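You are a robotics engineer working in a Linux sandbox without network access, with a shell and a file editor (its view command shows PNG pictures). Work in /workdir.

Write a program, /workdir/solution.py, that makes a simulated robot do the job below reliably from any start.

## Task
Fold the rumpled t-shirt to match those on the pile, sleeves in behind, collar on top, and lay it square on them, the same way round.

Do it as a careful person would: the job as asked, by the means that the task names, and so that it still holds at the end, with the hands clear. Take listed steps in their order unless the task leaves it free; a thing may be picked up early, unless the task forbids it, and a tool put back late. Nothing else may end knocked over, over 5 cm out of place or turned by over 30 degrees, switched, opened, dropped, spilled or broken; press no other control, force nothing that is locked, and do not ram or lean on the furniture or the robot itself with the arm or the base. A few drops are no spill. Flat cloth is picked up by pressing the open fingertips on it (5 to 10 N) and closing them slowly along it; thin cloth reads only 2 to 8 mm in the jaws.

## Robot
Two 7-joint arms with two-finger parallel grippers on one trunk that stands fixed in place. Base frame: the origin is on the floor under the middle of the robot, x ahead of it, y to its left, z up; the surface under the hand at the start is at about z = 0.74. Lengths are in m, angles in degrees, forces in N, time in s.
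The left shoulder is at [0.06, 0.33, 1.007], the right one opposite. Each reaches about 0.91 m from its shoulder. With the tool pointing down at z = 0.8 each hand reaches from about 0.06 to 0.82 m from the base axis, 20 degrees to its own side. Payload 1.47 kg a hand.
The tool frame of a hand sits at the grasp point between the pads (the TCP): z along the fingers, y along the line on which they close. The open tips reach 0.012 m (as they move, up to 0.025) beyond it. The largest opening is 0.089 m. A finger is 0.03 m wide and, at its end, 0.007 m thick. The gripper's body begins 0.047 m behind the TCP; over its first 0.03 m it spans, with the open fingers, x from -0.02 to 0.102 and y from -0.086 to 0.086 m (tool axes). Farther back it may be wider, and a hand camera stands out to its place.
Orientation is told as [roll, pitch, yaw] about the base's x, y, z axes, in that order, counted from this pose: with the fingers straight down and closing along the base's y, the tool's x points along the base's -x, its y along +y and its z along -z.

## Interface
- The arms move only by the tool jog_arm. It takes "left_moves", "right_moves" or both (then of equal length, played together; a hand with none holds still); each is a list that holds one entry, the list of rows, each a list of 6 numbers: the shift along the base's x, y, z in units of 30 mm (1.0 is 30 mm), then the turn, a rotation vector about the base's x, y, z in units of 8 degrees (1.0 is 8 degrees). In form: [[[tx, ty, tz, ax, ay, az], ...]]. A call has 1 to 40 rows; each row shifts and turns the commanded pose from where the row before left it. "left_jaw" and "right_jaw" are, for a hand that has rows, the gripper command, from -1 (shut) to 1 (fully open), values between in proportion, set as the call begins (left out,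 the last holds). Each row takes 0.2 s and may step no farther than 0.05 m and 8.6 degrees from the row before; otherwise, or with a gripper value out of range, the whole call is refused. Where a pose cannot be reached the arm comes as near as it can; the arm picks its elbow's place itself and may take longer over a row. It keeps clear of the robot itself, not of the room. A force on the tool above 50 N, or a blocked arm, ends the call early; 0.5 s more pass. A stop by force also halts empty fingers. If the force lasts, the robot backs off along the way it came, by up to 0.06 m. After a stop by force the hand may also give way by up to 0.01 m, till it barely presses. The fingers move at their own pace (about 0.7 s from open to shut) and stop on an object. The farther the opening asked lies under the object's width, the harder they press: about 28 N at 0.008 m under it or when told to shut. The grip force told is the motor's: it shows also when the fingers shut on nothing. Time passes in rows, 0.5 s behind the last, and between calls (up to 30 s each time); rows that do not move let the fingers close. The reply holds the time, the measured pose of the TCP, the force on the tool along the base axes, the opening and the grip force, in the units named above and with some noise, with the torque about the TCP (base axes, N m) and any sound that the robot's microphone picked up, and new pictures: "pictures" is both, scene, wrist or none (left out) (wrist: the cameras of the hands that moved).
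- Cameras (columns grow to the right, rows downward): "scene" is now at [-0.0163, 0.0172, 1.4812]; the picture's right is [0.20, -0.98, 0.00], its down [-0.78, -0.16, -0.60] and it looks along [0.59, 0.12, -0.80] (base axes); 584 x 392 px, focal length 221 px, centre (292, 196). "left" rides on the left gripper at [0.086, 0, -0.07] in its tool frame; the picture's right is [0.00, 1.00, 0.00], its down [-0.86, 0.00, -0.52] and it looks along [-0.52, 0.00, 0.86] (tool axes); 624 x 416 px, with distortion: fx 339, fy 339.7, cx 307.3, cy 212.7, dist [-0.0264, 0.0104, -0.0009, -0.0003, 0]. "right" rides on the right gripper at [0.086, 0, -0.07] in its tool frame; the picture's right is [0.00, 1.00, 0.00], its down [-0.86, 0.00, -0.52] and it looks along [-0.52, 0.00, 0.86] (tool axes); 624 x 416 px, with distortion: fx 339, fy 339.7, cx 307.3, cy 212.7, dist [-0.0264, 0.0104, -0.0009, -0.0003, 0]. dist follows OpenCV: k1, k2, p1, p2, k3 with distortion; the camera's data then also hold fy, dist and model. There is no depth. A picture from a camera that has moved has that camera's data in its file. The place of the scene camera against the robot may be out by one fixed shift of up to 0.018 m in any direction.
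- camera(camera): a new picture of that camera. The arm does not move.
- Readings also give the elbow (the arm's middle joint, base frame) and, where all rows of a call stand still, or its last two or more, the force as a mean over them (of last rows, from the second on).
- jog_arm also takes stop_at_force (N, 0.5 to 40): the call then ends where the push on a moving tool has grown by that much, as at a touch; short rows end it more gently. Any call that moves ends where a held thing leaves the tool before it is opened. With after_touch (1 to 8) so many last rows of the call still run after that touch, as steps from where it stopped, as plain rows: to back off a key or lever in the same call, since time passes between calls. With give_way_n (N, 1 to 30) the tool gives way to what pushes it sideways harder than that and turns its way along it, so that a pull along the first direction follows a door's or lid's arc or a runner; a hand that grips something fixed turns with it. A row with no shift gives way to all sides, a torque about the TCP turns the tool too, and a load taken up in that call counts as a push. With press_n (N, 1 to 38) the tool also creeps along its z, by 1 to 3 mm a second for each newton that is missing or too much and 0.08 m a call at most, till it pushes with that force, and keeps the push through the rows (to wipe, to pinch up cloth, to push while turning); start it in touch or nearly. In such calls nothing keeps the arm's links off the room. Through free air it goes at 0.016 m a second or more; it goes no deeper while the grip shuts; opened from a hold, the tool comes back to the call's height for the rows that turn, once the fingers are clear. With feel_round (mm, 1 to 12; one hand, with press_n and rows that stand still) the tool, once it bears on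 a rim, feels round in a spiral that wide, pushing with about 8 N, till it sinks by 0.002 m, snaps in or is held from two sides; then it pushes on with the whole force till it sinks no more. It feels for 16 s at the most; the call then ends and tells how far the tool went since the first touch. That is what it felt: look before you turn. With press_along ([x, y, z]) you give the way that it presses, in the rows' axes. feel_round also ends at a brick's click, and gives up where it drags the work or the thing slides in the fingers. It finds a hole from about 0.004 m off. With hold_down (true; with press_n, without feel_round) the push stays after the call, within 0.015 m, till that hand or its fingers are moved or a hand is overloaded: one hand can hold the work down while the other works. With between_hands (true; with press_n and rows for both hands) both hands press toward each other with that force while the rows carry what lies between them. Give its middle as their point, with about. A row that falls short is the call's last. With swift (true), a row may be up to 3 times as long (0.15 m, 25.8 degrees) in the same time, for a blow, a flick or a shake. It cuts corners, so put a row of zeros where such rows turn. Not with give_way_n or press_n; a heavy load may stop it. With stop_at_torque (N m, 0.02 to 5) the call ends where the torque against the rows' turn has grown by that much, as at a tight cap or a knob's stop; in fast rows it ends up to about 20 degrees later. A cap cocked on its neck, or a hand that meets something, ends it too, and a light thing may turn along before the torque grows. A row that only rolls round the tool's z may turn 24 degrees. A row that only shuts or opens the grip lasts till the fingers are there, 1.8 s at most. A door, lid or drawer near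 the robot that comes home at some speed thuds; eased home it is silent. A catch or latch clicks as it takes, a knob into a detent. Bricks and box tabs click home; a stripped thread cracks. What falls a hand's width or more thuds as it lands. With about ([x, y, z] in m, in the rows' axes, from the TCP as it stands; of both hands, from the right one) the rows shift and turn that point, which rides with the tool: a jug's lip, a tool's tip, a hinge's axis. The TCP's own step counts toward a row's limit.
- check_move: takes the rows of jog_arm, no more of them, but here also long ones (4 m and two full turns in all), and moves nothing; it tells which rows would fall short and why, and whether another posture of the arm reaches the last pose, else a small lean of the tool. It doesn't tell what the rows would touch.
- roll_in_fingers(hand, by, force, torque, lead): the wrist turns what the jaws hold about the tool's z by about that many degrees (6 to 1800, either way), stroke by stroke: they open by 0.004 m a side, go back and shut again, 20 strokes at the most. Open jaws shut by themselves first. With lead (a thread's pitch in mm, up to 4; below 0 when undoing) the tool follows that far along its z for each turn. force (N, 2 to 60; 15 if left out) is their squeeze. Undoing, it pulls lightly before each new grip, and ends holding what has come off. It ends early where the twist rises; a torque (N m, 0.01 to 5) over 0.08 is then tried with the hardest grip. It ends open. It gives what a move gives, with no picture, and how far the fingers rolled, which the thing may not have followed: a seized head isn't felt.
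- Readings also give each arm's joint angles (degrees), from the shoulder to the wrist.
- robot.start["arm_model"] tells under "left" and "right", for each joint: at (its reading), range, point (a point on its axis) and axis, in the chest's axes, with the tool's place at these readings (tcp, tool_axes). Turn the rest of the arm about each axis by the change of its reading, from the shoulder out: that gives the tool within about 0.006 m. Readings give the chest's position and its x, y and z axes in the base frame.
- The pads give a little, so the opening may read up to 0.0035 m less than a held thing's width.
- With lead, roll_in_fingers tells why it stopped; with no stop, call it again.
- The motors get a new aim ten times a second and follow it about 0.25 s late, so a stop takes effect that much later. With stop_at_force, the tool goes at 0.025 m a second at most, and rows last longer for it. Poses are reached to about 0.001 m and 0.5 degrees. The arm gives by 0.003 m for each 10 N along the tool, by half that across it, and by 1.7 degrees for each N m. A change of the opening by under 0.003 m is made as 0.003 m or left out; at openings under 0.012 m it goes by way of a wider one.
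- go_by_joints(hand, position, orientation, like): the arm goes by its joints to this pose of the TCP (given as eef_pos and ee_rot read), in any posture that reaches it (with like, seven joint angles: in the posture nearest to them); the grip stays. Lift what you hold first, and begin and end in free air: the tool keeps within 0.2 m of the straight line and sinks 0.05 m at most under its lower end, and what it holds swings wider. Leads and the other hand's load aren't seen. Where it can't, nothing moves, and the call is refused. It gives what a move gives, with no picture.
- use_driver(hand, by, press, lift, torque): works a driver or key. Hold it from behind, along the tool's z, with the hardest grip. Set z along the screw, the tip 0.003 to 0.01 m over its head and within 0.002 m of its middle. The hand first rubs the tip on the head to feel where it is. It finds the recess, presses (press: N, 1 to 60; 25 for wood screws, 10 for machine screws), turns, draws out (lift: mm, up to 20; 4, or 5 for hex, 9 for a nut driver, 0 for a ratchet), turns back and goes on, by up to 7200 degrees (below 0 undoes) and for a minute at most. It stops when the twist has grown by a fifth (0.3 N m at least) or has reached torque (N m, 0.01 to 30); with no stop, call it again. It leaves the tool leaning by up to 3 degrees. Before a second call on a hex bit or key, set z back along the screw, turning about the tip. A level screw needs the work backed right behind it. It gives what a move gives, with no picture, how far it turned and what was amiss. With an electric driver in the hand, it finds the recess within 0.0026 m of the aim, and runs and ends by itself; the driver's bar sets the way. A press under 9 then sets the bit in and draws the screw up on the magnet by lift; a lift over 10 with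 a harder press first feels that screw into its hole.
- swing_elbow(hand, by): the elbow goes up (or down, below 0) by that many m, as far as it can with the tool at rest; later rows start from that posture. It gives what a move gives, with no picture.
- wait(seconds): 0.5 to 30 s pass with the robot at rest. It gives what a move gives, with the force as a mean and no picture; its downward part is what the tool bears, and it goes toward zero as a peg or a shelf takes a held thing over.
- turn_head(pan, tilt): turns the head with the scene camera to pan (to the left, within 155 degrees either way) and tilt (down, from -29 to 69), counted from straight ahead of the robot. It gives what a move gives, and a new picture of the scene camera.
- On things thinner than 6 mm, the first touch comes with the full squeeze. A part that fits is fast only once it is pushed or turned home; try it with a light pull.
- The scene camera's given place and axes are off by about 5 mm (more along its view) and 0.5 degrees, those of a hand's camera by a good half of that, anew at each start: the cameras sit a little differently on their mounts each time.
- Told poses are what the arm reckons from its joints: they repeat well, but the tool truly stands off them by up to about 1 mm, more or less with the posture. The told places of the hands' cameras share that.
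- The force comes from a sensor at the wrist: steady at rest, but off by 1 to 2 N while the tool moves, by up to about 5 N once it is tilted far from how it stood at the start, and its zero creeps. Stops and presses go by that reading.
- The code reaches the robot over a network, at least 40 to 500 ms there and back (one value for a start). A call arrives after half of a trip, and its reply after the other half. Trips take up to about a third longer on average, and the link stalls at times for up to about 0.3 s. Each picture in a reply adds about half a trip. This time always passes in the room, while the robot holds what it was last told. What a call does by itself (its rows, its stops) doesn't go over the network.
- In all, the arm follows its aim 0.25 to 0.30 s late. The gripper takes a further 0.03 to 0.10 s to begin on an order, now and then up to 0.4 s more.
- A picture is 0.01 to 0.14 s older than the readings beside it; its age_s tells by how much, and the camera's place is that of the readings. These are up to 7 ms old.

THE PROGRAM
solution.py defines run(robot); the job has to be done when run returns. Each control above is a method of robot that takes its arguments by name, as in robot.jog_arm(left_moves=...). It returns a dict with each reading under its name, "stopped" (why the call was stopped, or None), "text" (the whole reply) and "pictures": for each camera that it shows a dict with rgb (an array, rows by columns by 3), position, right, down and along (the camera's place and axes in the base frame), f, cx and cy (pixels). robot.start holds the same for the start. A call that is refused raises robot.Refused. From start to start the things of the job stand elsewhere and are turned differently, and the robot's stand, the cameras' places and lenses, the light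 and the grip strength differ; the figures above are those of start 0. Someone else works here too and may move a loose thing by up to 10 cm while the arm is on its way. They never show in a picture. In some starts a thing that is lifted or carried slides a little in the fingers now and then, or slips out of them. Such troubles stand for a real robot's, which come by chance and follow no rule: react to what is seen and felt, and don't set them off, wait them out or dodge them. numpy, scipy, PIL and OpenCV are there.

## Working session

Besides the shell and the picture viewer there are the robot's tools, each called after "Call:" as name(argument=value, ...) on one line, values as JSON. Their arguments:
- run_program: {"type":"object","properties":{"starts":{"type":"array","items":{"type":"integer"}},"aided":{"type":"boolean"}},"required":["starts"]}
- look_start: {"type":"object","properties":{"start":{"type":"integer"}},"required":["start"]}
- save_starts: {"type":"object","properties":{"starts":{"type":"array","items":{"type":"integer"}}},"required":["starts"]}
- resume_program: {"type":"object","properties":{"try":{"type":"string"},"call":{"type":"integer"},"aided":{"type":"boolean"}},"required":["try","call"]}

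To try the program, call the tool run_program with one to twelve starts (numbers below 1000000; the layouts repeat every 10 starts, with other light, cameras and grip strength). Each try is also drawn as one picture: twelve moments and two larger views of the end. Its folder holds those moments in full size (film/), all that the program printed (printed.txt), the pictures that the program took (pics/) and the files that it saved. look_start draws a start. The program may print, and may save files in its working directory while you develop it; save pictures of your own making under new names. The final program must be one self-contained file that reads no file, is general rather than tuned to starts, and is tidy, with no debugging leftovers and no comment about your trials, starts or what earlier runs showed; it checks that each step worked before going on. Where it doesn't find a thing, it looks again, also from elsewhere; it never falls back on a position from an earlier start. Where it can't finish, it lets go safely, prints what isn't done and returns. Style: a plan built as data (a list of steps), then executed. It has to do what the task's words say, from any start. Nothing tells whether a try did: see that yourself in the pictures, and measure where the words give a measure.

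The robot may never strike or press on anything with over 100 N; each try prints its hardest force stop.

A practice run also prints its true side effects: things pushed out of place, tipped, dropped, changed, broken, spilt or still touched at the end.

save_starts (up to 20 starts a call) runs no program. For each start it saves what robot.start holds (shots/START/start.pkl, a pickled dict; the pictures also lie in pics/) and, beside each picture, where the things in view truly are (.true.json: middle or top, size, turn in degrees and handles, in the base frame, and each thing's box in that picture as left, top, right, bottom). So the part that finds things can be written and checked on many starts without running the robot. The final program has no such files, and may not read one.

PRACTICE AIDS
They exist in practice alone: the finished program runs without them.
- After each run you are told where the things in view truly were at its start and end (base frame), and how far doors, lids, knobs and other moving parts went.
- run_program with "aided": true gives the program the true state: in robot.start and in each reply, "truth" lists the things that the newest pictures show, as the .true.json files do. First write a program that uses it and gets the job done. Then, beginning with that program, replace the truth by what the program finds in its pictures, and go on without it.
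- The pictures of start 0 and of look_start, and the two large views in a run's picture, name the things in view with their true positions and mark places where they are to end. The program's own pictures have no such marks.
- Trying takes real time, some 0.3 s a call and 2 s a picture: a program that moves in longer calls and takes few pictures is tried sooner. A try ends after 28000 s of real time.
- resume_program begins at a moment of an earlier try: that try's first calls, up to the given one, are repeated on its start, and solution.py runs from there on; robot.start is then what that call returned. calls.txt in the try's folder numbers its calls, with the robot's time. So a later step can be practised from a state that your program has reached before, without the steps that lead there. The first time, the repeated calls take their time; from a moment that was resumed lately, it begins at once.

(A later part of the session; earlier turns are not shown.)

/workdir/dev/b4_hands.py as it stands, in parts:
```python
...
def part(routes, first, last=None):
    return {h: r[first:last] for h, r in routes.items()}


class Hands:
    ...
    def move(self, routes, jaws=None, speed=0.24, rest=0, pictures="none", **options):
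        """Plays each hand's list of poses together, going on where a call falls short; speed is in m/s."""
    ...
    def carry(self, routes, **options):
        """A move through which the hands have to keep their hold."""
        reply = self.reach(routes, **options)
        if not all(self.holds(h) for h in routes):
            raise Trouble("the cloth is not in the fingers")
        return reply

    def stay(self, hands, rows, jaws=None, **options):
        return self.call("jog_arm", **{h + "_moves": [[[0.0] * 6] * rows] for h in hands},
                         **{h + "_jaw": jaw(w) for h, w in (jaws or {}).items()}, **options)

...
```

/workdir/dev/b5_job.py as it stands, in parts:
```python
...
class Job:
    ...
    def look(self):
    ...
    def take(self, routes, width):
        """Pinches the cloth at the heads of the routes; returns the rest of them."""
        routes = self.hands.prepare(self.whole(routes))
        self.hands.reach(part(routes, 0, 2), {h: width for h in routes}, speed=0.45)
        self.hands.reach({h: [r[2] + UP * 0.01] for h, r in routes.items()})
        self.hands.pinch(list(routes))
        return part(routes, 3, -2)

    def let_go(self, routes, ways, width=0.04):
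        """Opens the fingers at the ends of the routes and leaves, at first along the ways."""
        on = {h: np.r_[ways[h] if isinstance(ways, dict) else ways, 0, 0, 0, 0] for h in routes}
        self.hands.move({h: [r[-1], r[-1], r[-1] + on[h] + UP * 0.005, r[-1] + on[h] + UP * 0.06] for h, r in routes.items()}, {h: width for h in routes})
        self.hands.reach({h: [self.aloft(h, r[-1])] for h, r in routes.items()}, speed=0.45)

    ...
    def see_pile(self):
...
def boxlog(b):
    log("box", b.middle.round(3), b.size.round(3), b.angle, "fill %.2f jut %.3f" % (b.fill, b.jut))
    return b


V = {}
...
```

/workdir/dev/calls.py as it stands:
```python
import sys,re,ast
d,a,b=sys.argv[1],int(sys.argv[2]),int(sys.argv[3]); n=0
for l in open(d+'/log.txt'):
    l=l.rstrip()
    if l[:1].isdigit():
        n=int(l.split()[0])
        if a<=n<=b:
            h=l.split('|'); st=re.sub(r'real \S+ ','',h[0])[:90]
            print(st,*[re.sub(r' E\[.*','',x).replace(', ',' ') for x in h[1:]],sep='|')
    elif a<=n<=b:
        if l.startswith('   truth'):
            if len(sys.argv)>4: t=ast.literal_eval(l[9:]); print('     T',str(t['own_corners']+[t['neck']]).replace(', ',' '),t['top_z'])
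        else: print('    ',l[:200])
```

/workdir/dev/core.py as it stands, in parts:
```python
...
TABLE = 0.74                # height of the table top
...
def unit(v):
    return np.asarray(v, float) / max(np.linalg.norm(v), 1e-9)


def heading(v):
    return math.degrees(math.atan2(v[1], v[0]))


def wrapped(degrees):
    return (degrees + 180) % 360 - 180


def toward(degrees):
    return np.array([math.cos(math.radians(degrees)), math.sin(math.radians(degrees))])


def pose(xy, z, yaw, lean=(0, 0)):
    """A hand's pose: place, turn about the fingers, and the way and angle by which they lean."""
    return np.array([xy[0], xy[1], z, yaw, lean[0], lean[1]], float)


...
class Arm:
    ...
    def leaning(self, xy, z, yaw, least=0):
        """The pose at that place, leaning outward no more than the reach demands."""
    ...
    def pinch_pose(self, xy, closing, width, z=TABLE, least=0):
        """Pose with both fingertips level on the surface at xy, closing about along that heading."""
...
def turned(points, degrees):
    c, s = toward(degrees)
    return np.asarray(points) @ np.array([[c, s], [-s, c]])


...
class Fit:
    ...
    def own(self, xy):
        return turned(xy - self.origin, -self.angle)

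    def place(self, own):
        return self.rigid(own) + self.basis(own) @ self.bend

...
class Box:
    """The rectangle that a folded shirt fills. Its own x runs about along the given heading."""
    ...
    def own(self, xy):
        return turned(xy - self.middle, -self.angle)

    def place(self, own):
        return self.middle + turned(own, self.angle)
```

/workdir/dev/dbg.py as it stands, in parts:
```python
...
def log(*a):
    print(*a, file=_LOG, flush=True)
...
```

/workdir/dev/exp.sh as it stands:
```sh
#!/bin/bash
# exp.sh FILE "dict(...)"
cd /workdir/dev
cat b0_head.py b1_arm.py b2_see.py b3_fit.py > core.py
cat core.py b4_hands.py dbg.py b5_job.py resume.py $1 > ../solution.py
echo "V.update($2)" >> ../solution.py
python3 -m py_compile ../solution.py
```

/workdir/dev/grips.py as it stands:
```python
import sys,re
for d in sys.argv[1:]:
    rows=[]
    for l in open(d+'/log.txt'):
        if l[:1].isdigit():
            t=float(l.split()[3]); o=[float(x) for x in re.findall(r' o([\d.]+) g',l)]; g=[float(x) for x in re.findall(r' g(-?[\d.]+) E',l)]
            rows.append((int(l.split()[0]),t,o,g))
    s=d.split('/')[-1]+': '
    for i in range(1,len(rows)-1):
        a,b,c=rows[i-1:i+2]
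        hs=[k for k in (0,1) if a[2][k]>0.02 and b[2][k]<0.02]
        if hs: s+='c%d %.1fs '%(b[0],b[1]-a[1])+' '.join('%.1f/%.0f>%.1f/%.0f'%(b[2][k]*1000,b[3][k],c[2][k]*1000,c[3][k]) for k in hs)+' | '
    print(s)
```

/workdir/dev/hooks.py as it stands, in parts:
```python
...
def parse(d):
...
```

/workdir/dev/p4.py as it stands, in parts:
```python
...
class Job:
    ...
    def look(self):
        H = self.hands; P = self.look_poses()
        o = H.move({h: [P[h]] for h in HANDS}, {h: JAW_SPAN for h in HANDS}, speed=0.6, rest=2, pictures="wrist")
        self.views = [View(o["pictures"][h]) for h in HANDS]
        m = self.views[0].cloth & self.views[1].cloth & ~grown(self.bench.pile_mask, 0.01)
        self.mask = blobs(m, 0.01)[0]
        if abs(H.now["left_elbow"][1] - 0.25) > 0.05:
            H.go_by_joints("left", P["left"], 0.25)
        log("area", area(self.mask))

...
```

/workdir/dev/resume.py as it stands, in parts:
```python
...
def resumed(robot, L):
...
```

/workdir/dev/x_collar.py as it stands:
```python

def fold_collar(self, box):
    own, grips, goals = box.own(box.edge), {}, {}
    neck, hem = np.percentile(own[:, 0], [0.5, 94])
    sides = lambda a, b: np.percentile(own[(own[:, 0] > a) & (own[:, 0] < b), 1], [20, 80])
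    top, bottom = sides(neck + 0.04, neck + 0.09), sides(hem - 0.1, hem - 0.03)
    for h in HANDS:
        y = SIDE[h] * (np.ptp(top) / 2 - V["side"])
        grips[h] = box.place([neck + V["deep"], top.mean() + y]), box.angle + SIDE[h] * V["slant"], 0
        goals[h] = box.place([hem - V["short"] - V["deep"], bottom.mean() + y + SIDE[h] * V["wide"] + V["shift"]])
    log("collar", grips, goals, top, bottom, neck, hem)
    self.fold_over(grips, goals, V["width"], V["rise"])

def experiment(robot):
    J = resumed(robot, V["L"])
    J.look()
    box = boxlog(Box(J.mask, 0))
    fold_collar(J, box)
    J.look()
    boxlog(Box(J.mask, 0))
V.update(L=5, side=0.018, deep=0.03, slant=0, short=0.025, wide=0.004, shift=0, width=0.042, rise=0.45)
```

Call:
resume_program(try="011_start5", call=99, aided=true)

```text
start 5: the program ran to its end; ended at 331 s after 15 calls; force stops 0; side effects: none; picture: runs/013_start5/film.png
truly, at the start (base frame, m): rumpled orange t-shirt middle [0.476, -0.044, 0.766], its own corners (two of the hem, then the upper outer ends) [[0.417, -0.043, 0.746], [0.459, -0.011, 0.742], [0.472, -0.079, 0.741], [0.534, 0.09, 0.747]], the middle of its top edge [0.528, -0.025, 0.742], 20% lying open; folded orange t-shirt middle [0.504, 0.357, 0.771], turned -89.0 degrees
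truly, at the end (base frame, m): rumpled orange t-shirt middle [0.631, -0.037, 0.751], its own corners (two of the hem, then the upper outer ends) [[0.766, 0.029, 0.751], [0.765, -0.072, 0.755], [0.639, 0.011, 0.745], [0.626, -0.071, 0.751]], the middle of its top edge [0.704, -0.03, 0.755], 29% lying open
```

```bash
cd /workdir/dev; ./exp.sh x_collar.py "deep=0.036,width=0.036,side=0.012,slant=-25"
```

```text
(no output)
```

Call:
resume_program(try="011_start5", call=99, aided=true)

```text
start 5: the program ran to its end; ended at 322 s after 15 calls; force stops 0; side effects: none; picture: runs/014_start5/film.png
truly, at the start (base frame, m): rumpled orange t-shirt middle [0.476, -0.044, 0.766], its own corners (two of the hem, then the upper outer ends) [[0.417, -0.043, 0.746], [0.459, -0.011, 0.742], [0.472, -0.079, 0.741], [0.534, 0.09, 0.747]], the middle of its top edge [0.528, -0.025, 0.742], 20% lying open; folded orange t-shirt middle [0.504, 0.357, 0.771], turned -89.0 degrees
truly, at the end (base frame, m): rumpled orange t-shirt middle [0.634, -0.041, 0.752], its own corners (two of the hem, then the upper outer ends) [[0.764, 0.025, 0.751], [0.764, -0.069, 0.752], [0.636, 0.006, 0.745], [0.632, -0.083, 0.753]], the middle of its top edge [0.73, -0.038, 0.746], 29% lying open
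```

```bash
cd /workdir/dev; python3 grips.py ../runs/01[34]_start5; grep -h "^box\|Trouble:" ../runs/01[34]_start5/log.txt; python3 zoom.py 500 2 0.17 0.755 013_start5:-1 014_start5:-1
```

```text
013_start5: c9 6.3s 5.3/4>2.5/24 3.7/24>3.7/23 | 
014_start5: c9 2.1s 1.5/24>1.5/24 4.0/24>4.0/24 | 
box [ 0.531 -0.035] [0.474 0.209] 2.0 fill 0.98 jut 0.012
box [ 0.648 -0.031] [0.246 0.21 ] 3.5 fill 1.00 jut 0.009
box [ 0.532 -0.036] [0.474 0.208] 2.5 fill 0.98 jut 0.012
box [ 0.65  -0.032] [0.238 0.209] 3.0 fill 1.01 jut 0.008
```

View /tmp/m.png

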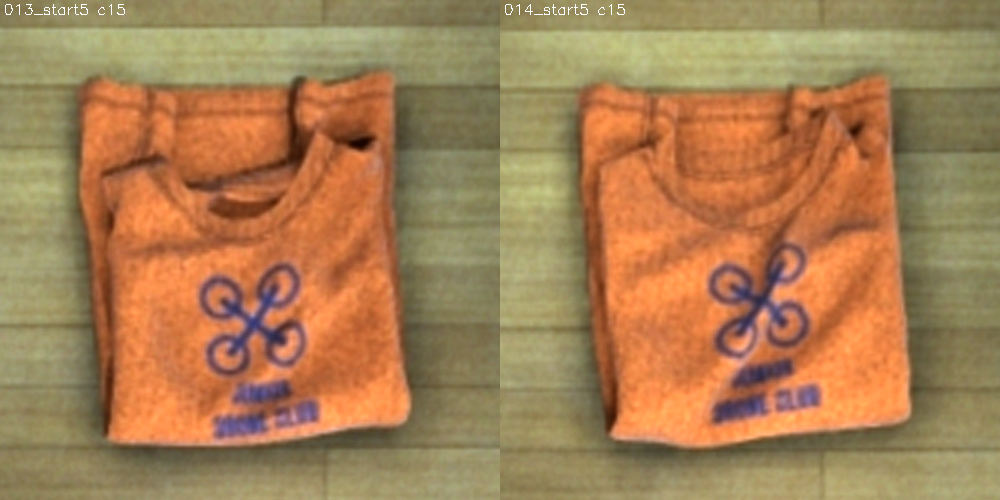

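```bash
cd /workdir/dev; tail -2 ../runs/014_start5/calls.txt; cat > x_tow.py <<'E'

def tow(self, box, pile):
    ray = V["ray"]
    arm, out = self.arm["left"], toward(box.angle + ray)
    edge = box.edge[np.argmax((box.edge - box.middle) @ out - 3 * np.abs((box.edge - box.middle) @ turned(out, 90)))]
    start = edge - out * V["inset"]
    grip, arm_length = arm.pinch_pose(start, box.angle + ray, V["width"]), np.linalg.norm(start - box.middle)
    back = 0.009 / arm_length
    ways = out, toward(pile.angle + ray + V["dturn"])
    goal = pile.place(box.own(start)) + V["offset"]
    ends = box.middle - ways[0] * back, goal - ways[1] * (back + arm_length)
    t, size = np.linspace(0, 1, V["n"] + 1), np.linalg.norm(ends[1] - ends[0])
    curve = CubicHermiteSpline([0, 1], ends, np.array(ways) * size * np.array(V["tangent"])[:, None])
    route = [grip]
    for rear, way in zip(curve(t), curve(t, 1)):
        xy = rear + unit(way) * (back + arm_length)
        gap = np.max(np.abs(pile.own(xy)) - pile.size / 2)
        z = min(np.interp(gap, [0.03, 0.11], [V["high"], 0.05]), 0.08 + 2.5 * np.linalg.norm(rear - ends[1]))
        lean = np.interp(self.hands.wall - xy[1], [0.09, 0.25], [22, 0])
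        p = arm.leaning(xy, TABLE + z, grip[3] + wrapped(heading(way) - heading(out)))
        route.append(p + [0, 0, 0, 0, 0, lean])
    log("tow", np.round(route, 3)[:, :4].tolist())
    routes = self.take({"left": route}, V["width"])
    cuts = V["cuts"]
    for a, b in zip(cuts, cuts[1:]):
        self.hands.carry(part(routes, a, b), speed=V["speed"], pictures="scene" if len(cuts) > 2 else "none")
    self.let_go(routes, (0, 0), 0.035)

def experiment(robot):
    J = resumed(robot, V["L"])
    J.look()
    box = boxlog(Box(J.mask, 0))
    tow(J, box, J.pile)
    J.see_pile()
V.update(L=5, ray=139, inset=0.02, width=0.045, dturn=0, offset=np.array([0, -0.005]), n=16, tangent=(1, 1), high=0.11, speed=0.2, cuts=(0, 99))
E
cat > towm.py <<'E'
import sys,ast,numpy as np
for d in sys.argv[1:]:
    P=[];T=None;box='';g=''
    for l in open('../runs/'+d+'/log.txt'):
        if l.startswith('   truth'): T=ast.literal_eval(l[9:])
        elif l.startswith('   piletruth'):
            p=ast.literal_eval(l[13:])
            if p['centre'][2]>0.765: P.append(p)
            else: B=np.array(p['centre'][:2])-[0.009,0.005]
        elif l.startswith('pile ') or 'Trouble:' in l: box=l[:75].strip()
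    f=lambda a:' '.join('(%d,%d)'%tuple(np.round((np.array(p[:2])-B)*1000)) for p in a)
    print(d,'pile',' '.join(f([p['centre']])+'%+d'%(p['yaw']+89) for p in P),'| mid',f([T['centre']]),'corners',f(T['corners']),'hem',f(T['own_corners'][:2]),'neck',f([T['neck']]),'top %d'%((T['top_z']-0.781)*1000))
E
./exp.sh x_tow.py "cuts=(0,7,9,11,13,15,99),speed=0.12"
```

```text
113 319.6 s go_by_joints
114 321.1 s jog_arm
```

Call:
resume_program(try="014_start5", call=114, aided=true)

```text
start 5: the program ran to its end; ended at 357 s after 16 calls; force stops 0; side effects: none; picture: runs/015_start5/film.png
truly, at the start (base frame, m): rumpled orange t-shirt middle [0.476, -0.044, 0.766], its own corners (two of the hem, then the upper outer ends) [[0.417, -0.043, 0.746], [0.459, -0.011, 0.742], [0.472, -0.079, 0.741], [0.534, 0.09, 0.747]], the middle of its top edge [0.528, -0.025, 0.742], 20% lying open; folded orange t-shirt middle [0.504, 0.357, 0.771], turned -89.0 degrees
truly, at the end (base frame, m): rumpled orange t-shirt middle [0.491, 0.368, 0.791], its own corners (two of the hem, then the upper outer ends) [[0.629, 0.423, 0.778], [0.632, 0.322, 0.786], [0.501, 0.412, 0.786], [0.491, 0.326, 0.795]], the middle of its top edge [0.584, 0.382, 0.787], 30% lying open; folded orange t-shirt middle [0.499, 0.366, 0.771], turned -85.0 degrees; folded orange t-shirt middle [0.513, 0.363, 0.75], turned -91.0 degrees
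```

```bash
cd /workdir/dev; ./exp.sh x_tow.py "n=6,speed=0.6"
```

```text
(no output)
```

Call:
resume_program(try="014_start5", call=114, aided=true)

```text
start 5: the program ran to its end; ended at 350 s after 11 calls; force stops 0; side effects: none; picture: runs/016_start5/film.png
truly, at the start (base frame, m): rumpled orange t-shirt middle [0.476, -0.044, 0.766], its own corners (two of the hem, then the upper outer ends) [[0.417, -0.043, 0.746], [0.459, -0.011, 0.742], [0.472, -0.079, 0.741], [0.534, 0.09, 0.747]], the middle of its top edge [0.528, -0.025, 0.742], 20% lying open; folded orange t-shirt middle [0.504, 0.357, 0.771], turned -89.0 degrees
truly, at the end (base frame, m): rumpled orange t-shirt middle [0.49, 0.364, 0.791], its own corners (two of the hem, then the upper outer ends) [[0.63, 0.42, 0.783], [0.632, 0.317, 0.788], [0.499, 0.407, 0.786], [0.488, 0.321, 0.795]], the middle of its top edge [0.582, 0.379, 0.787], 30% lying open; folded orange t-shirt middle [0.503, 0.359, 0.771], turned -88.0 degrees; folded orange t-shirt middle [0.513, 0.362, 0.75], turned -91.0 degrees
```

```bash
cd /workdir/dev; ./exp.sh x_tow.py "n=12,speed=0.3,high=0.17"
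```

```text
(no output)
```

Call:
resume_program(try="014_start5", call=114, aided=true)

```text
start 5: the program ran to its end; ended at 349 s after 11 calls; force stops 0; side effects: none; picture: runs/017_start5/film.png
truly, at the start (base frame, m): rumpled orange t-shirt middle [0.476, -0.044, 0.766], its own corners (two of the hem, then the upper outer ends) [[0.417, -0.043, 0.746], [0.459, -0.011, 0.742], [0.472, -0.079, 0.741], [0.534, 0.09, 0.747]], the middle of its top edge [0.528, -0.025, 0.742], 20% lying open; folded orange t-shirt middle [0.504, 0.357, 0.771], turned -89.0 degrees
truly, at the end (base frame, m): rumpled orange t-shirt middle [0.485, 0.368, 0.794], its own corners (two of the hem, then the upper outer ends) [[0.627, 0.406, 0.782], [0.625, 0.304, 0.789], [0.497, 0.402, 0.786], [0.484, 0.332, 0.8]], the middle of its top edge [0.572, 0.369, 0.787], 28% lying open; folded orange t-shirt middle [0.499, 0.37, 0.771], turned -83.0 degrees; folded orange t-shirt middle [0.513, 0.363, 0.75], turned -91.0 degrees
```

```bash
cd /workdir/dev; python3 towm.py 01{5,6,7}_start5; python3 grips.py ../runs/01{5,6,7}_start5; grep "^tow" ../runs/015_start5/log.txt; python3 zoom.py 450 3 0.19 0.755 015_start5:-1 016_start5:-1 017_start5:-1
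```

```text
015_start5 pile (0,-1)+0 (0,0)+1 (-1,4)+2 (-1,4)+2 (-4,7)+4 (-5,8)+4 (-5,8)+4 | mid (-13,10) corners (-112,107) (-107,-92) (127,-100) (132,104) hem (125,65) (128,-36) neck (80,24) top 34
016_start5 pile (-1,2)+1 | mid (-14,7) corners (-108,-97) (128,-107) (135,102) (-117,101) hem (126,63) (128,-40) neck (78,22) top 33
017_start5 pile (-5,12)+6 | mid (-19,10) corners (-119,-67) (109,-111) (134,88) (-115,106) hem (123,48) (121,-54) neck (68,11) top 41
015_start5: c6 2.2s 7.1/24>6.8/23 | 
016_start5: c6 2.6s 8.1/18>7.1/17 | 
017_start5: c6 2.5s 7.7/18>6.8/16 | 
tow [[0.548, 0.046, 0.763, 52.5], [0.548, 0.046, 0.79, 52.5], [0.554, 0.09, 0.79, 41.991], [0.565, 0.129, 0.79, 32.509], [0.577, 0.164, 0.804, 24.595], [0.588, 0.196, 0.828, 18.397], [0.596, 0.226, 0.85, 13.816], [0.601, 0.255, 0.85, 10.675], [0.603, 0.283, 0.85, 8.806], [0.601, 0.311, 0.85, 8.1], [0.596, 0.339, 0.85, 8.508], [0.586, 0.366, 0.85, 10.053], [0.571, 0.391, 0.85, 12.821], [0.55, 0.413, 0.85, 16.957], [0.523, 0.431, 0.85, 22.629], [0.489, 0.442, 0.85, 29.959], [0.45, 0.446, 0.85, 38.885], [0.407, 0.44, 0.82, 49.0]]
```

View /tmp/m.png

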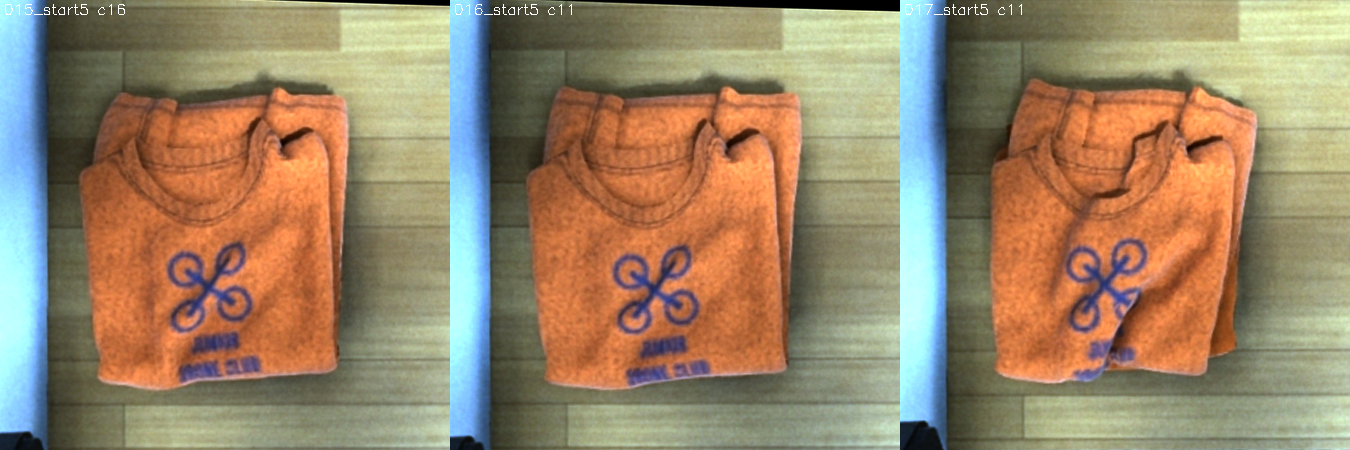

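```bash
cd /workdir/dev; cat > shear.py <<'E'
import sys,numpy as np
from hooks import parse
for d in sys.argv[1:]:
    s=d+': '; last=None
    for r in parse('../runs/'+d):
        T=r['T']
        if not T: continue
        a,b=np.array(T['own_corners'][:2])[:,:2]; y=(a-b)/np.linalg.norm(a-b); y*=np.sign(y[1]); x=np.array([y[1],-y[0]]); n=np.array(T['neck'][:2])-(a+b)/2
        t='(%d,%d|%d)'%(n@x*1000,n@y*1000,np.degrees(np.arctan2(x[1],x[0])))
        if t!=last: s+=' c%d%s'%(r['n'],t)
        last=t
    print(s)
E
python3 shear.py 01{5,6,7}_start5
```

```text
015_start5:  c1(-34,-15|0) c5(-34,-14|0) c6(-40,-6|0) c7(-42,-4|-47) c8(-43,-3|-49) c9(-46,0|-42) c10(-42,0|-31) c11(-36,9|-14) c12(-46,11|1) c13(-46,10|1)
016_start5:  c1(-34,-15|0) c4(-34,-14|0) c5(-35,-14|0) c6(-38,-8|0) c7(-49,11|0) c8(-48,11|1)
017_start5:  c1(-34,-15|0) c4(-35,-14|0) c6(-39,-6|0) c7(-54,12|-1)
```

```bash
cd /workdir/dev; python3 - <<'E'
import numpy as np
from hooks import parse
for d in "009_start0 009_start6 009_start9 010_start0 010_start1 010_start4 010_start6 010_start7 010_start8 010_start15 011_start0 011_start10".split():
    s=d+': '; last=None; R=[r for r in parse('../runs/'+d) if r['T']]
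    i=max(i for i,r in enumerate(R) if 0.0008<r['H'][0]['o']<0.02 and R[i-1]['H'][0]['o']>0.02)
    for r in (R[i-1],R[i],R[-1]):
        T=r['T']
        a,b=np.array(T['own_corners'][:2])[:,:2]; y=(a-b)/np.linalg.norm(a-b); y*=np.sign(y[1]); x=np.array([y[1],-y[0]]); n=np.array(T['neck'][:2])-(a+b)/2
        s+=' (%d,%d|%d)'%(n@x*1000,n@y*1000,np.degrees(np.arctan2(x[1],x[0])))
    print(s, 'o=%.1f'%(R[i]['H'][0]['o']*1000))
E
```

```text
009_start0:  (-3,-8|1) (-5,-7|1) (-14,-4|5) o=7.7
009_start6:  (-8,10|1) (-5,20|2) (-5,30|1) o=6.9
009_start9:  (-82,-6|6) (-82,-6|6) (-73,11|-2) o=4.1
010_start0:  (-11,-22|0) (-14,-19|0) (-21,-1|6) o=7.1
010_start1:  (0,-34|9) (-1,-29|9) (-7,-12|16) o=6.0
010_start4:  (-6,-33|-9) (-6,-32|-9) (-20,-3|-11) o=6.8
010_start6:  (-42,22|-10) (-51,29|-10) (-17,54|-9) o=7.9
010_start7:  (-8,-2|10) (-7,-2|9) (-13,6|4) o=7.2
010_start8:  (-3,3|1) (-10,10|1) (-13,24|3) o=7.3
010_start15:  (12,15|-1) (10,20|-1) (-7,61|-1) o=5.2
011_start0:  (-2,16|-17) (-6,21|-17) (-24,36|-13) o=7.1
011_start10:  (-44,-17|-25) (-50,-13|-25) (-62,4|-3) o=6.4
```

```bash
cd /workdir/dev; python3 - <<'E'
s=open('x_tow.py').read()
s=s.replace('''    start = edge - out * V["inset"]
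    grip, arm_length = arm.pinch_pose(start, box.angle + ray, V["width"]), np.linalg.norm(start - box.middle)
''','''    across = toward(box.angle + V["closing"])
    start = edge - across * V["inset"]
    grip, arm_length = arm.pinch_pose(start, heading(across), V["width"]), np.linalg.norm(start - box.middle)
    grip[4:] -= across * V["tilt"]
    grip[2] += 0.006
    ray = heading(box.own(start))
    out = toward(box.angle + ray)
''').replace("cuts=(0, 99))","cuts=(0, 99), closing=139, tilt=0)").replace("n=16","n=6").replace("speed=0.2,","speed=0.6,")
open('x_tow.py','w').write(s)
E
./exp.sh x_tow.py "ray=125,closing=95,tilt=6,width=0.055,inset=0.016,tangent=(1,1.3)"
```

```text
(no output)
```

Call:
resume_program(try="014_start5", call=114, aided=true)

```text
start 5: the program ran to its end; ended at 345 s after 11 calls; force stops 0; side effects: none; picture: runs/018_start5/film.png
truly, at the start (base frame, m): rumpled orange t-shirt middle [0.476, -0.044, 0.766], its own corners (two of the hem, then the upper outer ends) [[0.417, -0.043, 0.746], [0.459, -0.011, 0.742], [0.472, -0.079, 0.741], [0.534, 0.09, 0.747]], the middle of its top edge [0.528, -0.025, 0.742], 20% lying open; folded orange t-shirt middle [0.504, 0.357, 0.771], turned -89.0 degrees
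truly, at the end (base frame, m): rumpled orange t-shirt middle [0.497, 0.374, 0.791], its own corners (two of the hem, then the upper outer ends) [[0.624, 0.439, 0.77], [0.634, 0.34, 0.771], [0.502, 0.417, 0.786], [0.495, 0.333, 0.795]], the middle of its top edge [0.589, 0.394, 0.788], 29% lying open; folded orange t-shirt middle [0.489, 0.379, 0.771], turned -83.0 degrees; folded orange t-shirt middle [0.51, 0.367, 0.75], turned -91.0 degrees
```

```bash
cd /workdir/dev; ./exp.sh x_tow.py "ray=132,closing=105,tilt=6,width=0.055,inset=0.018"
```

```text
(no output)
```

Call:
resume_program(try="014_start5", call=114, aided=true)

```text
start 5: the program ran to its end; ended at 343 s after 11 calls; force stops 0; side effects: none; picture: runs/019_start5/film.png
truly, at the start (base frame, m): rumpled orange t-shirt middle [0.476, -0.044, 0.766], its own corners (two of the hem, then the upper outer ends) [[0.417, -0.043, 0.746], [0.459, -0.011, 0.742], [0.472, -0.079, 0.741], [0.534, 0.09, 0.747]], the middle of its top edge [0.528, -0.025, 0.742], 20% lying open; folded orange t-shirt middle [0.504, 0.357, 0.771], turned -89.0 degrees
truly, at the end (base frame, m): rumpled orange t-shirt middle [0.5, 0.385, 0.791], its own corners (two of the hem, then the upper outer ends) [[0.624, 0.461, 0.767], [0.638, 0.363, 0.769], [0.504, 0.428, 0.786], [0.504, 0.343, 0.795]], the middle of its top edge [0.593, 0.407, 0.788], 29% lying open; folded orange t-shirt middle [0.491, 0.38, 0.771], turned -79.0 degrees; folded orange t-shirt middle [0.512, 0.367, 0.75], turned -90.0 degrees
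```

```bash
cd /workdir/dev; ./exp.sh x_tow.py "ray=139,closing=139,tilt=6,width=0.06,inset=0.022,high=0.095"
```

```text
(no output)
```

Call:
resume_program(try="014_start5", call=114, aided=true)

```text
start 5: the program ran to its end; ended at 347 s after 11 calls; force stops 0; side effects: none; picture: runs/020_start5/film.png
truly, at the start (base frame, m): rumpled orange t-shirt middle [0.476, -0.044, 0.766], its own corners (two of the hem, then the upper outer ends) [[0.417, -0.043, 0.746], [0.459, -0.011, 0.742], [0.472, -0.079, 0.741], [0.534, 0.09, 0.747]], the middle of its top edge [0.528, -0.025, 0.742], 20% lying open; folded orange t-shirt middle [0.504, 0.357, 0.771], turned -89.0 degrees
truly, at the end (base frame, m): rumpled orange t-shirt middle [0.486, 0.376, 0.791], its own corners (two of the hem, then the upper outer ends) [[0.624, 0.441, 0.788], [0.629, 0.343, 0.789], [0.492, 0.42, 0.786], [0.487, 0.331, 0.794]], the middle of its top edge [0.577, 0.395, 0.787], 30% lying open; folded orange t-shirt middle [0.504, 0.359, 0.771], turned -88.0 degrees; folded orange t-shirt middle [0.513, 0.362, 0.75], turned -91.0 degrees
```

```bash
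cd /workdir/dev; R="018_start5 019_start5 020_start5"; python3 towm.py $R; python3 shear.py $R; python3 grips.py $(for r in $R; do echo ../runs/$r; done); python3 zoom.py 450 3 0.19 0.755 $(for r in $R; do echo $r:-1; done)
```

```text
018_start5 pile (-12,17)+6 | mid (-4,12) corners (-114,105) (-92,-97) (139,-88) (128,117) hem (123,77) (133,-22) neck (88,32) top 37
019_start5 pile (-12,18)+10 | mid (-3,23) corners (-119,106) (-82,-93) (149,-60) (118,139) hem (121,99) (135,1) neck (90,45) top 38
020_start5 pile (0,2)+1 | mid (-18,19) corners (-120,109) (-106,-93) (131,-85) (125,122) hem (120,84) (125,-14) neck (73,38) top 37
018_start5:  c1(-34,-15|0) c6(-36,-12|0) c7(-38,8|5) c8(-39,8|5)
019_start5:  c1(-34,-15|0) c6(-36,-13|0) c7(-38,0|8)
020_start5:  c1(-34,-15|0) c6(-40,-5|0) c7(-48,5|2) c8(-49,5|2)
018_start5: c6 2.7s 7.7/21>6.8/19 | 
019_start5: c6 2.7s 8.1/23>6.8/21 | 
020_start5: c6 2.7s 8.1/20>7.7/18 | 
```

View /tmp/m.png

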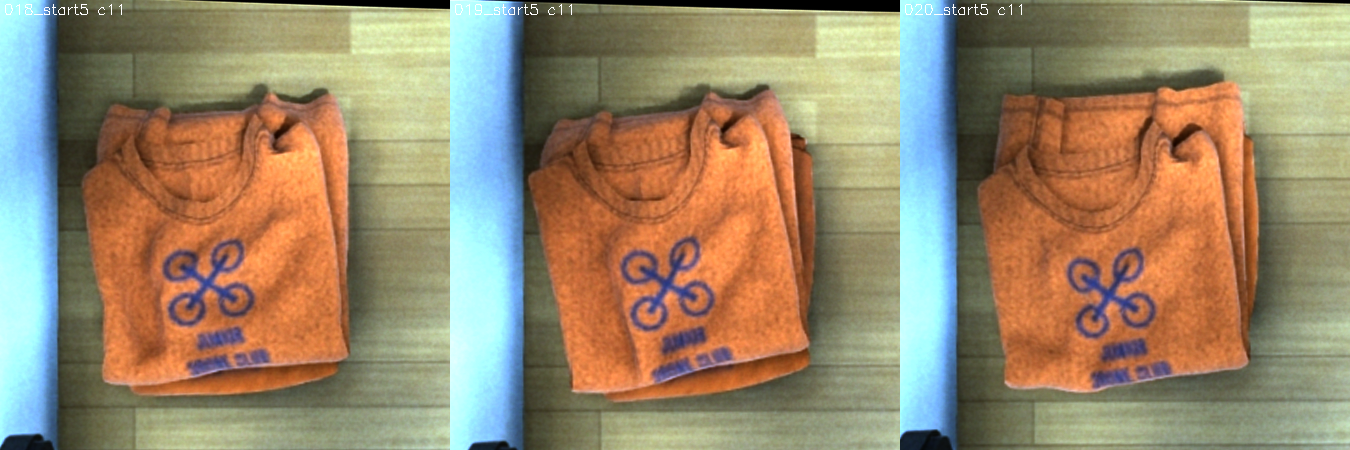

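```bash
cd /workdir/dev; python3 - <<'E'
s=open('x_tow.py').read()
s=s.replace('''    ray = heading(box.own(start))
    out = toward(box.angle + ray)
''','''    if V["push"]:
        def pinch(hands, force=6, H=self.hands):
            H.stay(hands, 3, press_n=force, press_along=[0, 0, -1])
            H.move({"left": [H.pose("left") - np.r_[across * V["push"], 0, 0, 0, 0]]}, speed=0.05, press_n=force, press_along=[0, 0, -1])
            H.stay(hands, 3, {h: 0 for h in hands}, press_n=force, press_along=[0, 0, -1])
        self.hands.pinch = pinch
''').replace("tilt=0)","tilt=0, push=0)")
open('x_tow.py','w').write(s)
E
./exp.sh x_tow.py "tilt=5,width=0.05,high=0.1,tangent=(1.4,1.9),n=7"
```

```text
(no output)
```

Call:
resume_program(try="014_start5", call=114, aided=true)

```text
start 5: the program ran to its end; ended at 348 s after 11 calls; force stops 0; side effects: none; picture: runs/021_start5/film.png
truly, at the start (base frame, m): rumpled orange t-shirt middle [0.476, -0.044, 0.766], its own corners (two of the hem, then the upper outer ends) [[0.417, -0.043, 0.746], [0.459, -0.011, 0.742], [0.472, -0.079, 0.741], [0.534, 0.09, 0.747]], the middle of its top edge [0.528, -0.025, 0.742], 20% lying open; folded orange t-shirt middle [0.504, 0.357, 0.771], turned -89.0 degrees
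truly, at the end (base frame, m): rumpled orange t-shirt middle [0.483, 0.371, 0.785], its own corners (two of the hem, then the upper outer ends) [[0.614, 0.442, 0.771], [0.626, 0.349, 0.769], [0.489, 0.415, 0.794], [0.481, 0.328, 0.786]], the middle of its top edge [0.562, 0.391, 0.768], 29% lying open; folded orange t-shirt middle [0.358, 0.425, 0.762], turned -76.0 degrees; folded orange t-shirt middle [0.513, 0.362, 0.75], turned -91.0 degrees
```

```bash
cd /workdir/dev; ./exp.sh x_tow.py "tilt=5,width=0.05,high=0.1,push=0.025"
```

```text
(no output)
```

Call:
resume_program(try="014_start5", call=114, aided=true)

```text
start 5: the program ran to its end; ended at 348 s after 12 calls; force stops 0; side effects: none; picture: runs/022_start5/film.png
truly, at the start (base frame, m): rumpled orange t-shirt middle [0.476, -0.044, 0.766], its own corners (two of the hem, then the upper outer ends) [[0.417, -0.043, 0.746], [0.459, -0.011, 0.742], [0.472, -0.079, 0.741], [0.534, 0.09, 0.747]], the middle of its top edge [0.528, -0.025, 0.742], 20% lying open; folded orange t-shirt middle [0.504, 0.357, 0.771], turned -89.0 degrees
truly, at the end (base frame, m): rumpled orange t-shirt middle [0.484, 0.383, 0.791], its own corners (two of the hem, then the upper outer ends) [[0.612, 0.455, 0.791], [0.628, 0.362, 0.789], [0.487, 0.429, 0.786], [0.486, 0.342, 0.795]], the middle of its top edge [0.575, 0.404, 0.787], 29% lying open; folded orange t-shirt middle [0.503, 0.363, 0.771], turned -86.0 degrees; folded orange t-shirt middle [0.513, 0.362, 0.75], turned -91.0 degrees
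```

```bash
cd /workdir/dev; ./exp.sh x_tow.py "tilt=5,width=0.04,inset=0.012,high=0.085,dturn=-6"
```

```text
(no output)
```

Call:
resume_program(try="014_start5", call=114, aided=true)

```text
start 5: the program ran to its end; ended at 347 s after 11 calls; force stops 0; side effects: none; picture: runs/023_start5/film.png
truly, at the start (base frame, m): rumpled orange t-shirt middle [0.476, -0.044, 0.766], its own corners (two of the hem, then the upper outer ends) [[0.417, -0.043, 0.746], [0.459, -0.011, 0.742], [0.472, -0.079, 0.741], [0.534, 0.09, 0.747]], the middle of its top edge [0.528, -0.025, 0.742], 20% lying open; folded orange t-shirt middle [0.504, 0.357, 0.771], turned -89.0 degrees
truly, at the end (base frame, m): rumpled orange t-shirt middle [0.474, 0.35, 0.786], its own corners (two of the hem, then the upper outer ends) [[0.617, 0.388, 0.773], [0.606, 0.287, 0.771], [0.491, 0.389, 0.788], [0.467, 0.306, 0.792]], the middle of its top edge [0.569, 0.351, 0.788], 29% lying open; folded orange t-shirt middle [0.462, 0.409, 0.771], turned -80.0 degrees; folded orange t-shirt middle [0.512, 0.365, 0.75], turned -91.0 degrees
```

```bash
cd /workdir/dev; cat > rep.sh <<'E'
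#!/bin/bash
cd /workdir/dev; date; python3 towm.py "$@"; python3 shear.py "$@"; python3 grips.py $(for r in "$@"; do echo ../runs/$r; done); python3 zoom.py 400 4 0.19 0.755 $(for r in "$@"; do echo $r:-1; done)
E
chmod +x rep.sh; ./rep.sh 02{1,2,3}_start5
```

```text
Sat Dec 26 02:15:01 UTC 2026
021_start5 pile  | mid (-21,14) corners (-124,101) (-106,-98) (135,-74) (112,130) hem (110,85) (122,-8) neck (58,34) top 36
022_start5 pile (-1,6)+3 | mid (-20,26) corners (-127,110) (-98,-92) (137,-65) (113,134) hem (108,98) (124,5) neck (71,47) top 32
023_start5 pile (-41,49)+9 | mid (-29,-10) corners (-135,-99) (94,-138) (127,66) (-121,98) hem (114,28) (103,-73) neck (66,-9) top 30
021_start5:  c1(-34,-15|0) c5(-34,-14|0) c6(-41,-5|0) c7(-59,2|6) c8(-58,2|7)
022_start5:  c1(-34,-15|0) c6(-33,-16|0) c7(-33,-15|0) c8(-44,3|9) c9(-45,3|9)
023_start5:  c1(-34,-15|0) c4(-34,-14|0) c6(-36,-11|0) c7(-43,10|-5) c8(-43,8|-6)
021_start5: c6 2.6s 8.4/16>8.1/15 | 
022_start5: c7 2.6s 9.6/24>8.7/23 | 
023_start5: c6 2.3s 5.6/24>4.7/24 | 
```

View /tmp/m.png

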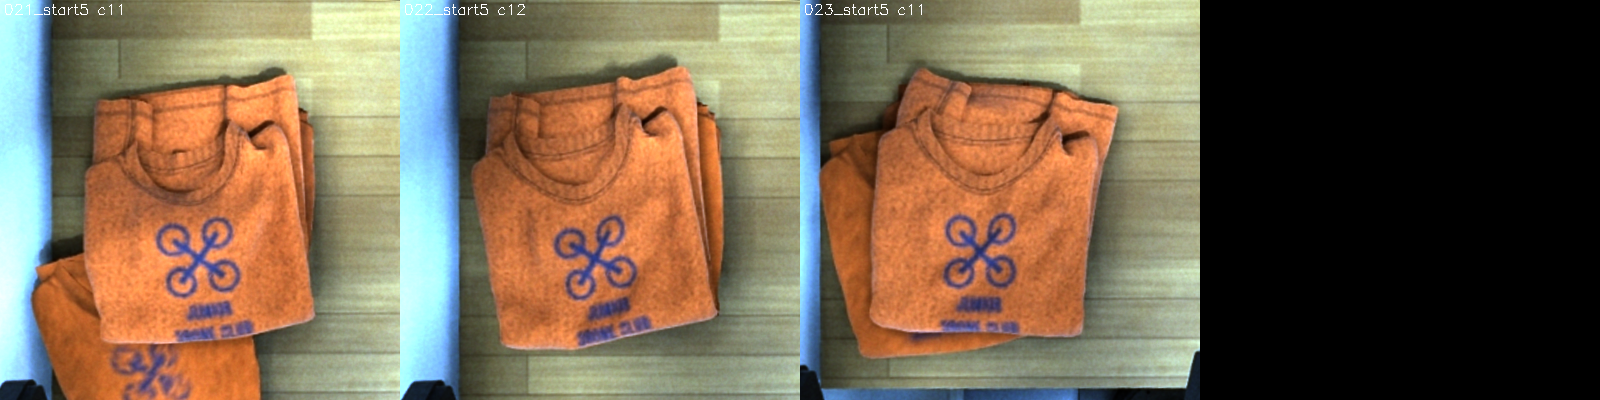

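```bash
cd /workdir/dev; for r in 016 020 021 022 023; do grep "^tow" ../runs/${r}_start5/log.txt | cut -c1-330; done; python3 calls.py ../runs/021_start5 6 7 | cut -c1-120; ls ../runs/021_start5/film;  python3 - <<'E'
import cv2,glob,numpy as np
fs=sorted(glob.glob('../runs/021_start5/film/*.png'))[-2:]
cv2.imwrite('/tmp/m.png',np.hstack([cv2.imread(f) for f in fs])); print(cv2.imread(fs[0]).shape)
E
```

```text
tow [[0.55, 0.046, 0.763, 52.0], [0.55, 0.046, 0.79, 52.0], [0.575, 0.152, 0.795, 26.9], [0.599, 0.234, 0.85, 12.693], [0.601, 0.31, 0.85, 8.262], [0.577, 0.381, 0.85, 11.948], [0.513, 0.433, 0.85, 25.048], [0.408, 0.438, 0.82, 49.0]]
tow [[0.549, 0.045, 0.767, 52.5], [0.549, 0.045, 0.79, 52.5], [0.575, 0.152, 0.793, 26.909], [0.599, 0.234, 0.835, 12.42], [0.602, 0.31, 0.835, 7.89], [0.578, 0.381, 0.835, 11.56], [0.514, 0.434, 0.835, 24.753], [0.408, 0.438, 0.82, 49.0]]
tow [[0.548, 0.046, 0.769, 52.5], [0.548, 0.046, 0.79, 52.5], [0.558, 0.145, 0.79, 30.723], [0.622, 0.22, 0.836, 6.212], [0.665, 0.269, 0.829, -5.867], [0.659, 0.321, 0.833, -2.595], [0.601, 0.372, 0.84, 12.964], [0.51, 0.406, 0.84, 33.099], [0.407, 0.439, 0.82, 49.0]]
tow [[0.55, 0.046, 0.769, 52.0], [0.55, 0.046, 0.79, 52.0], [0.575, 0.152, 0.794, 26.9], [0.599, 0.234, 0.84, 12.693], [0.601, 0.31, 0.84, 8.262], [0.577, 0.381, 0.84, 11.948], [0.513, 0.433, 0.84, 25.048], [0.408, 0.438, 0.82, 49.0]]
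tow [[0.542, 0.051, 0.77, 52.5], [0.542, 0.051, 0.79, 52.5], [0.556, 0.15, 0.792, 30.933], [0.571, 0.231, 0.825, 17.889], [0.569, 0.303, 0.825, 13.089], [0.545, 0.371, 0.825, 15.282], [0.49, 0.424, 0.825, 24.913], [0.401, 0.444, 0.82, 43.0]]
6 jog_arm t 334.3 stop None |l [0.549 0.0452 0.7727] [-5.6 -0.1 52.6] F[0.8 -1.0 6.8] o0.0084 g15.8|r [0.3404 -0.2861 1.
7 jog_arm t 337.8 stop None |l [0.4057 0.4391 0.8188] [13.9 -15.1 47.3] F[0.8 -4.5 6.2] o0.0081 g14.8|r [0.3405 -0.2862 
00_320s.png
01_320s.png
02_320s.png
03_338s.png
04_338s.png
05_338s.png
06_338s.png
07_338s.png
08_338s.png
09_348s.png
10_348s.png
11_348s.png
(400, 640, 3)
```

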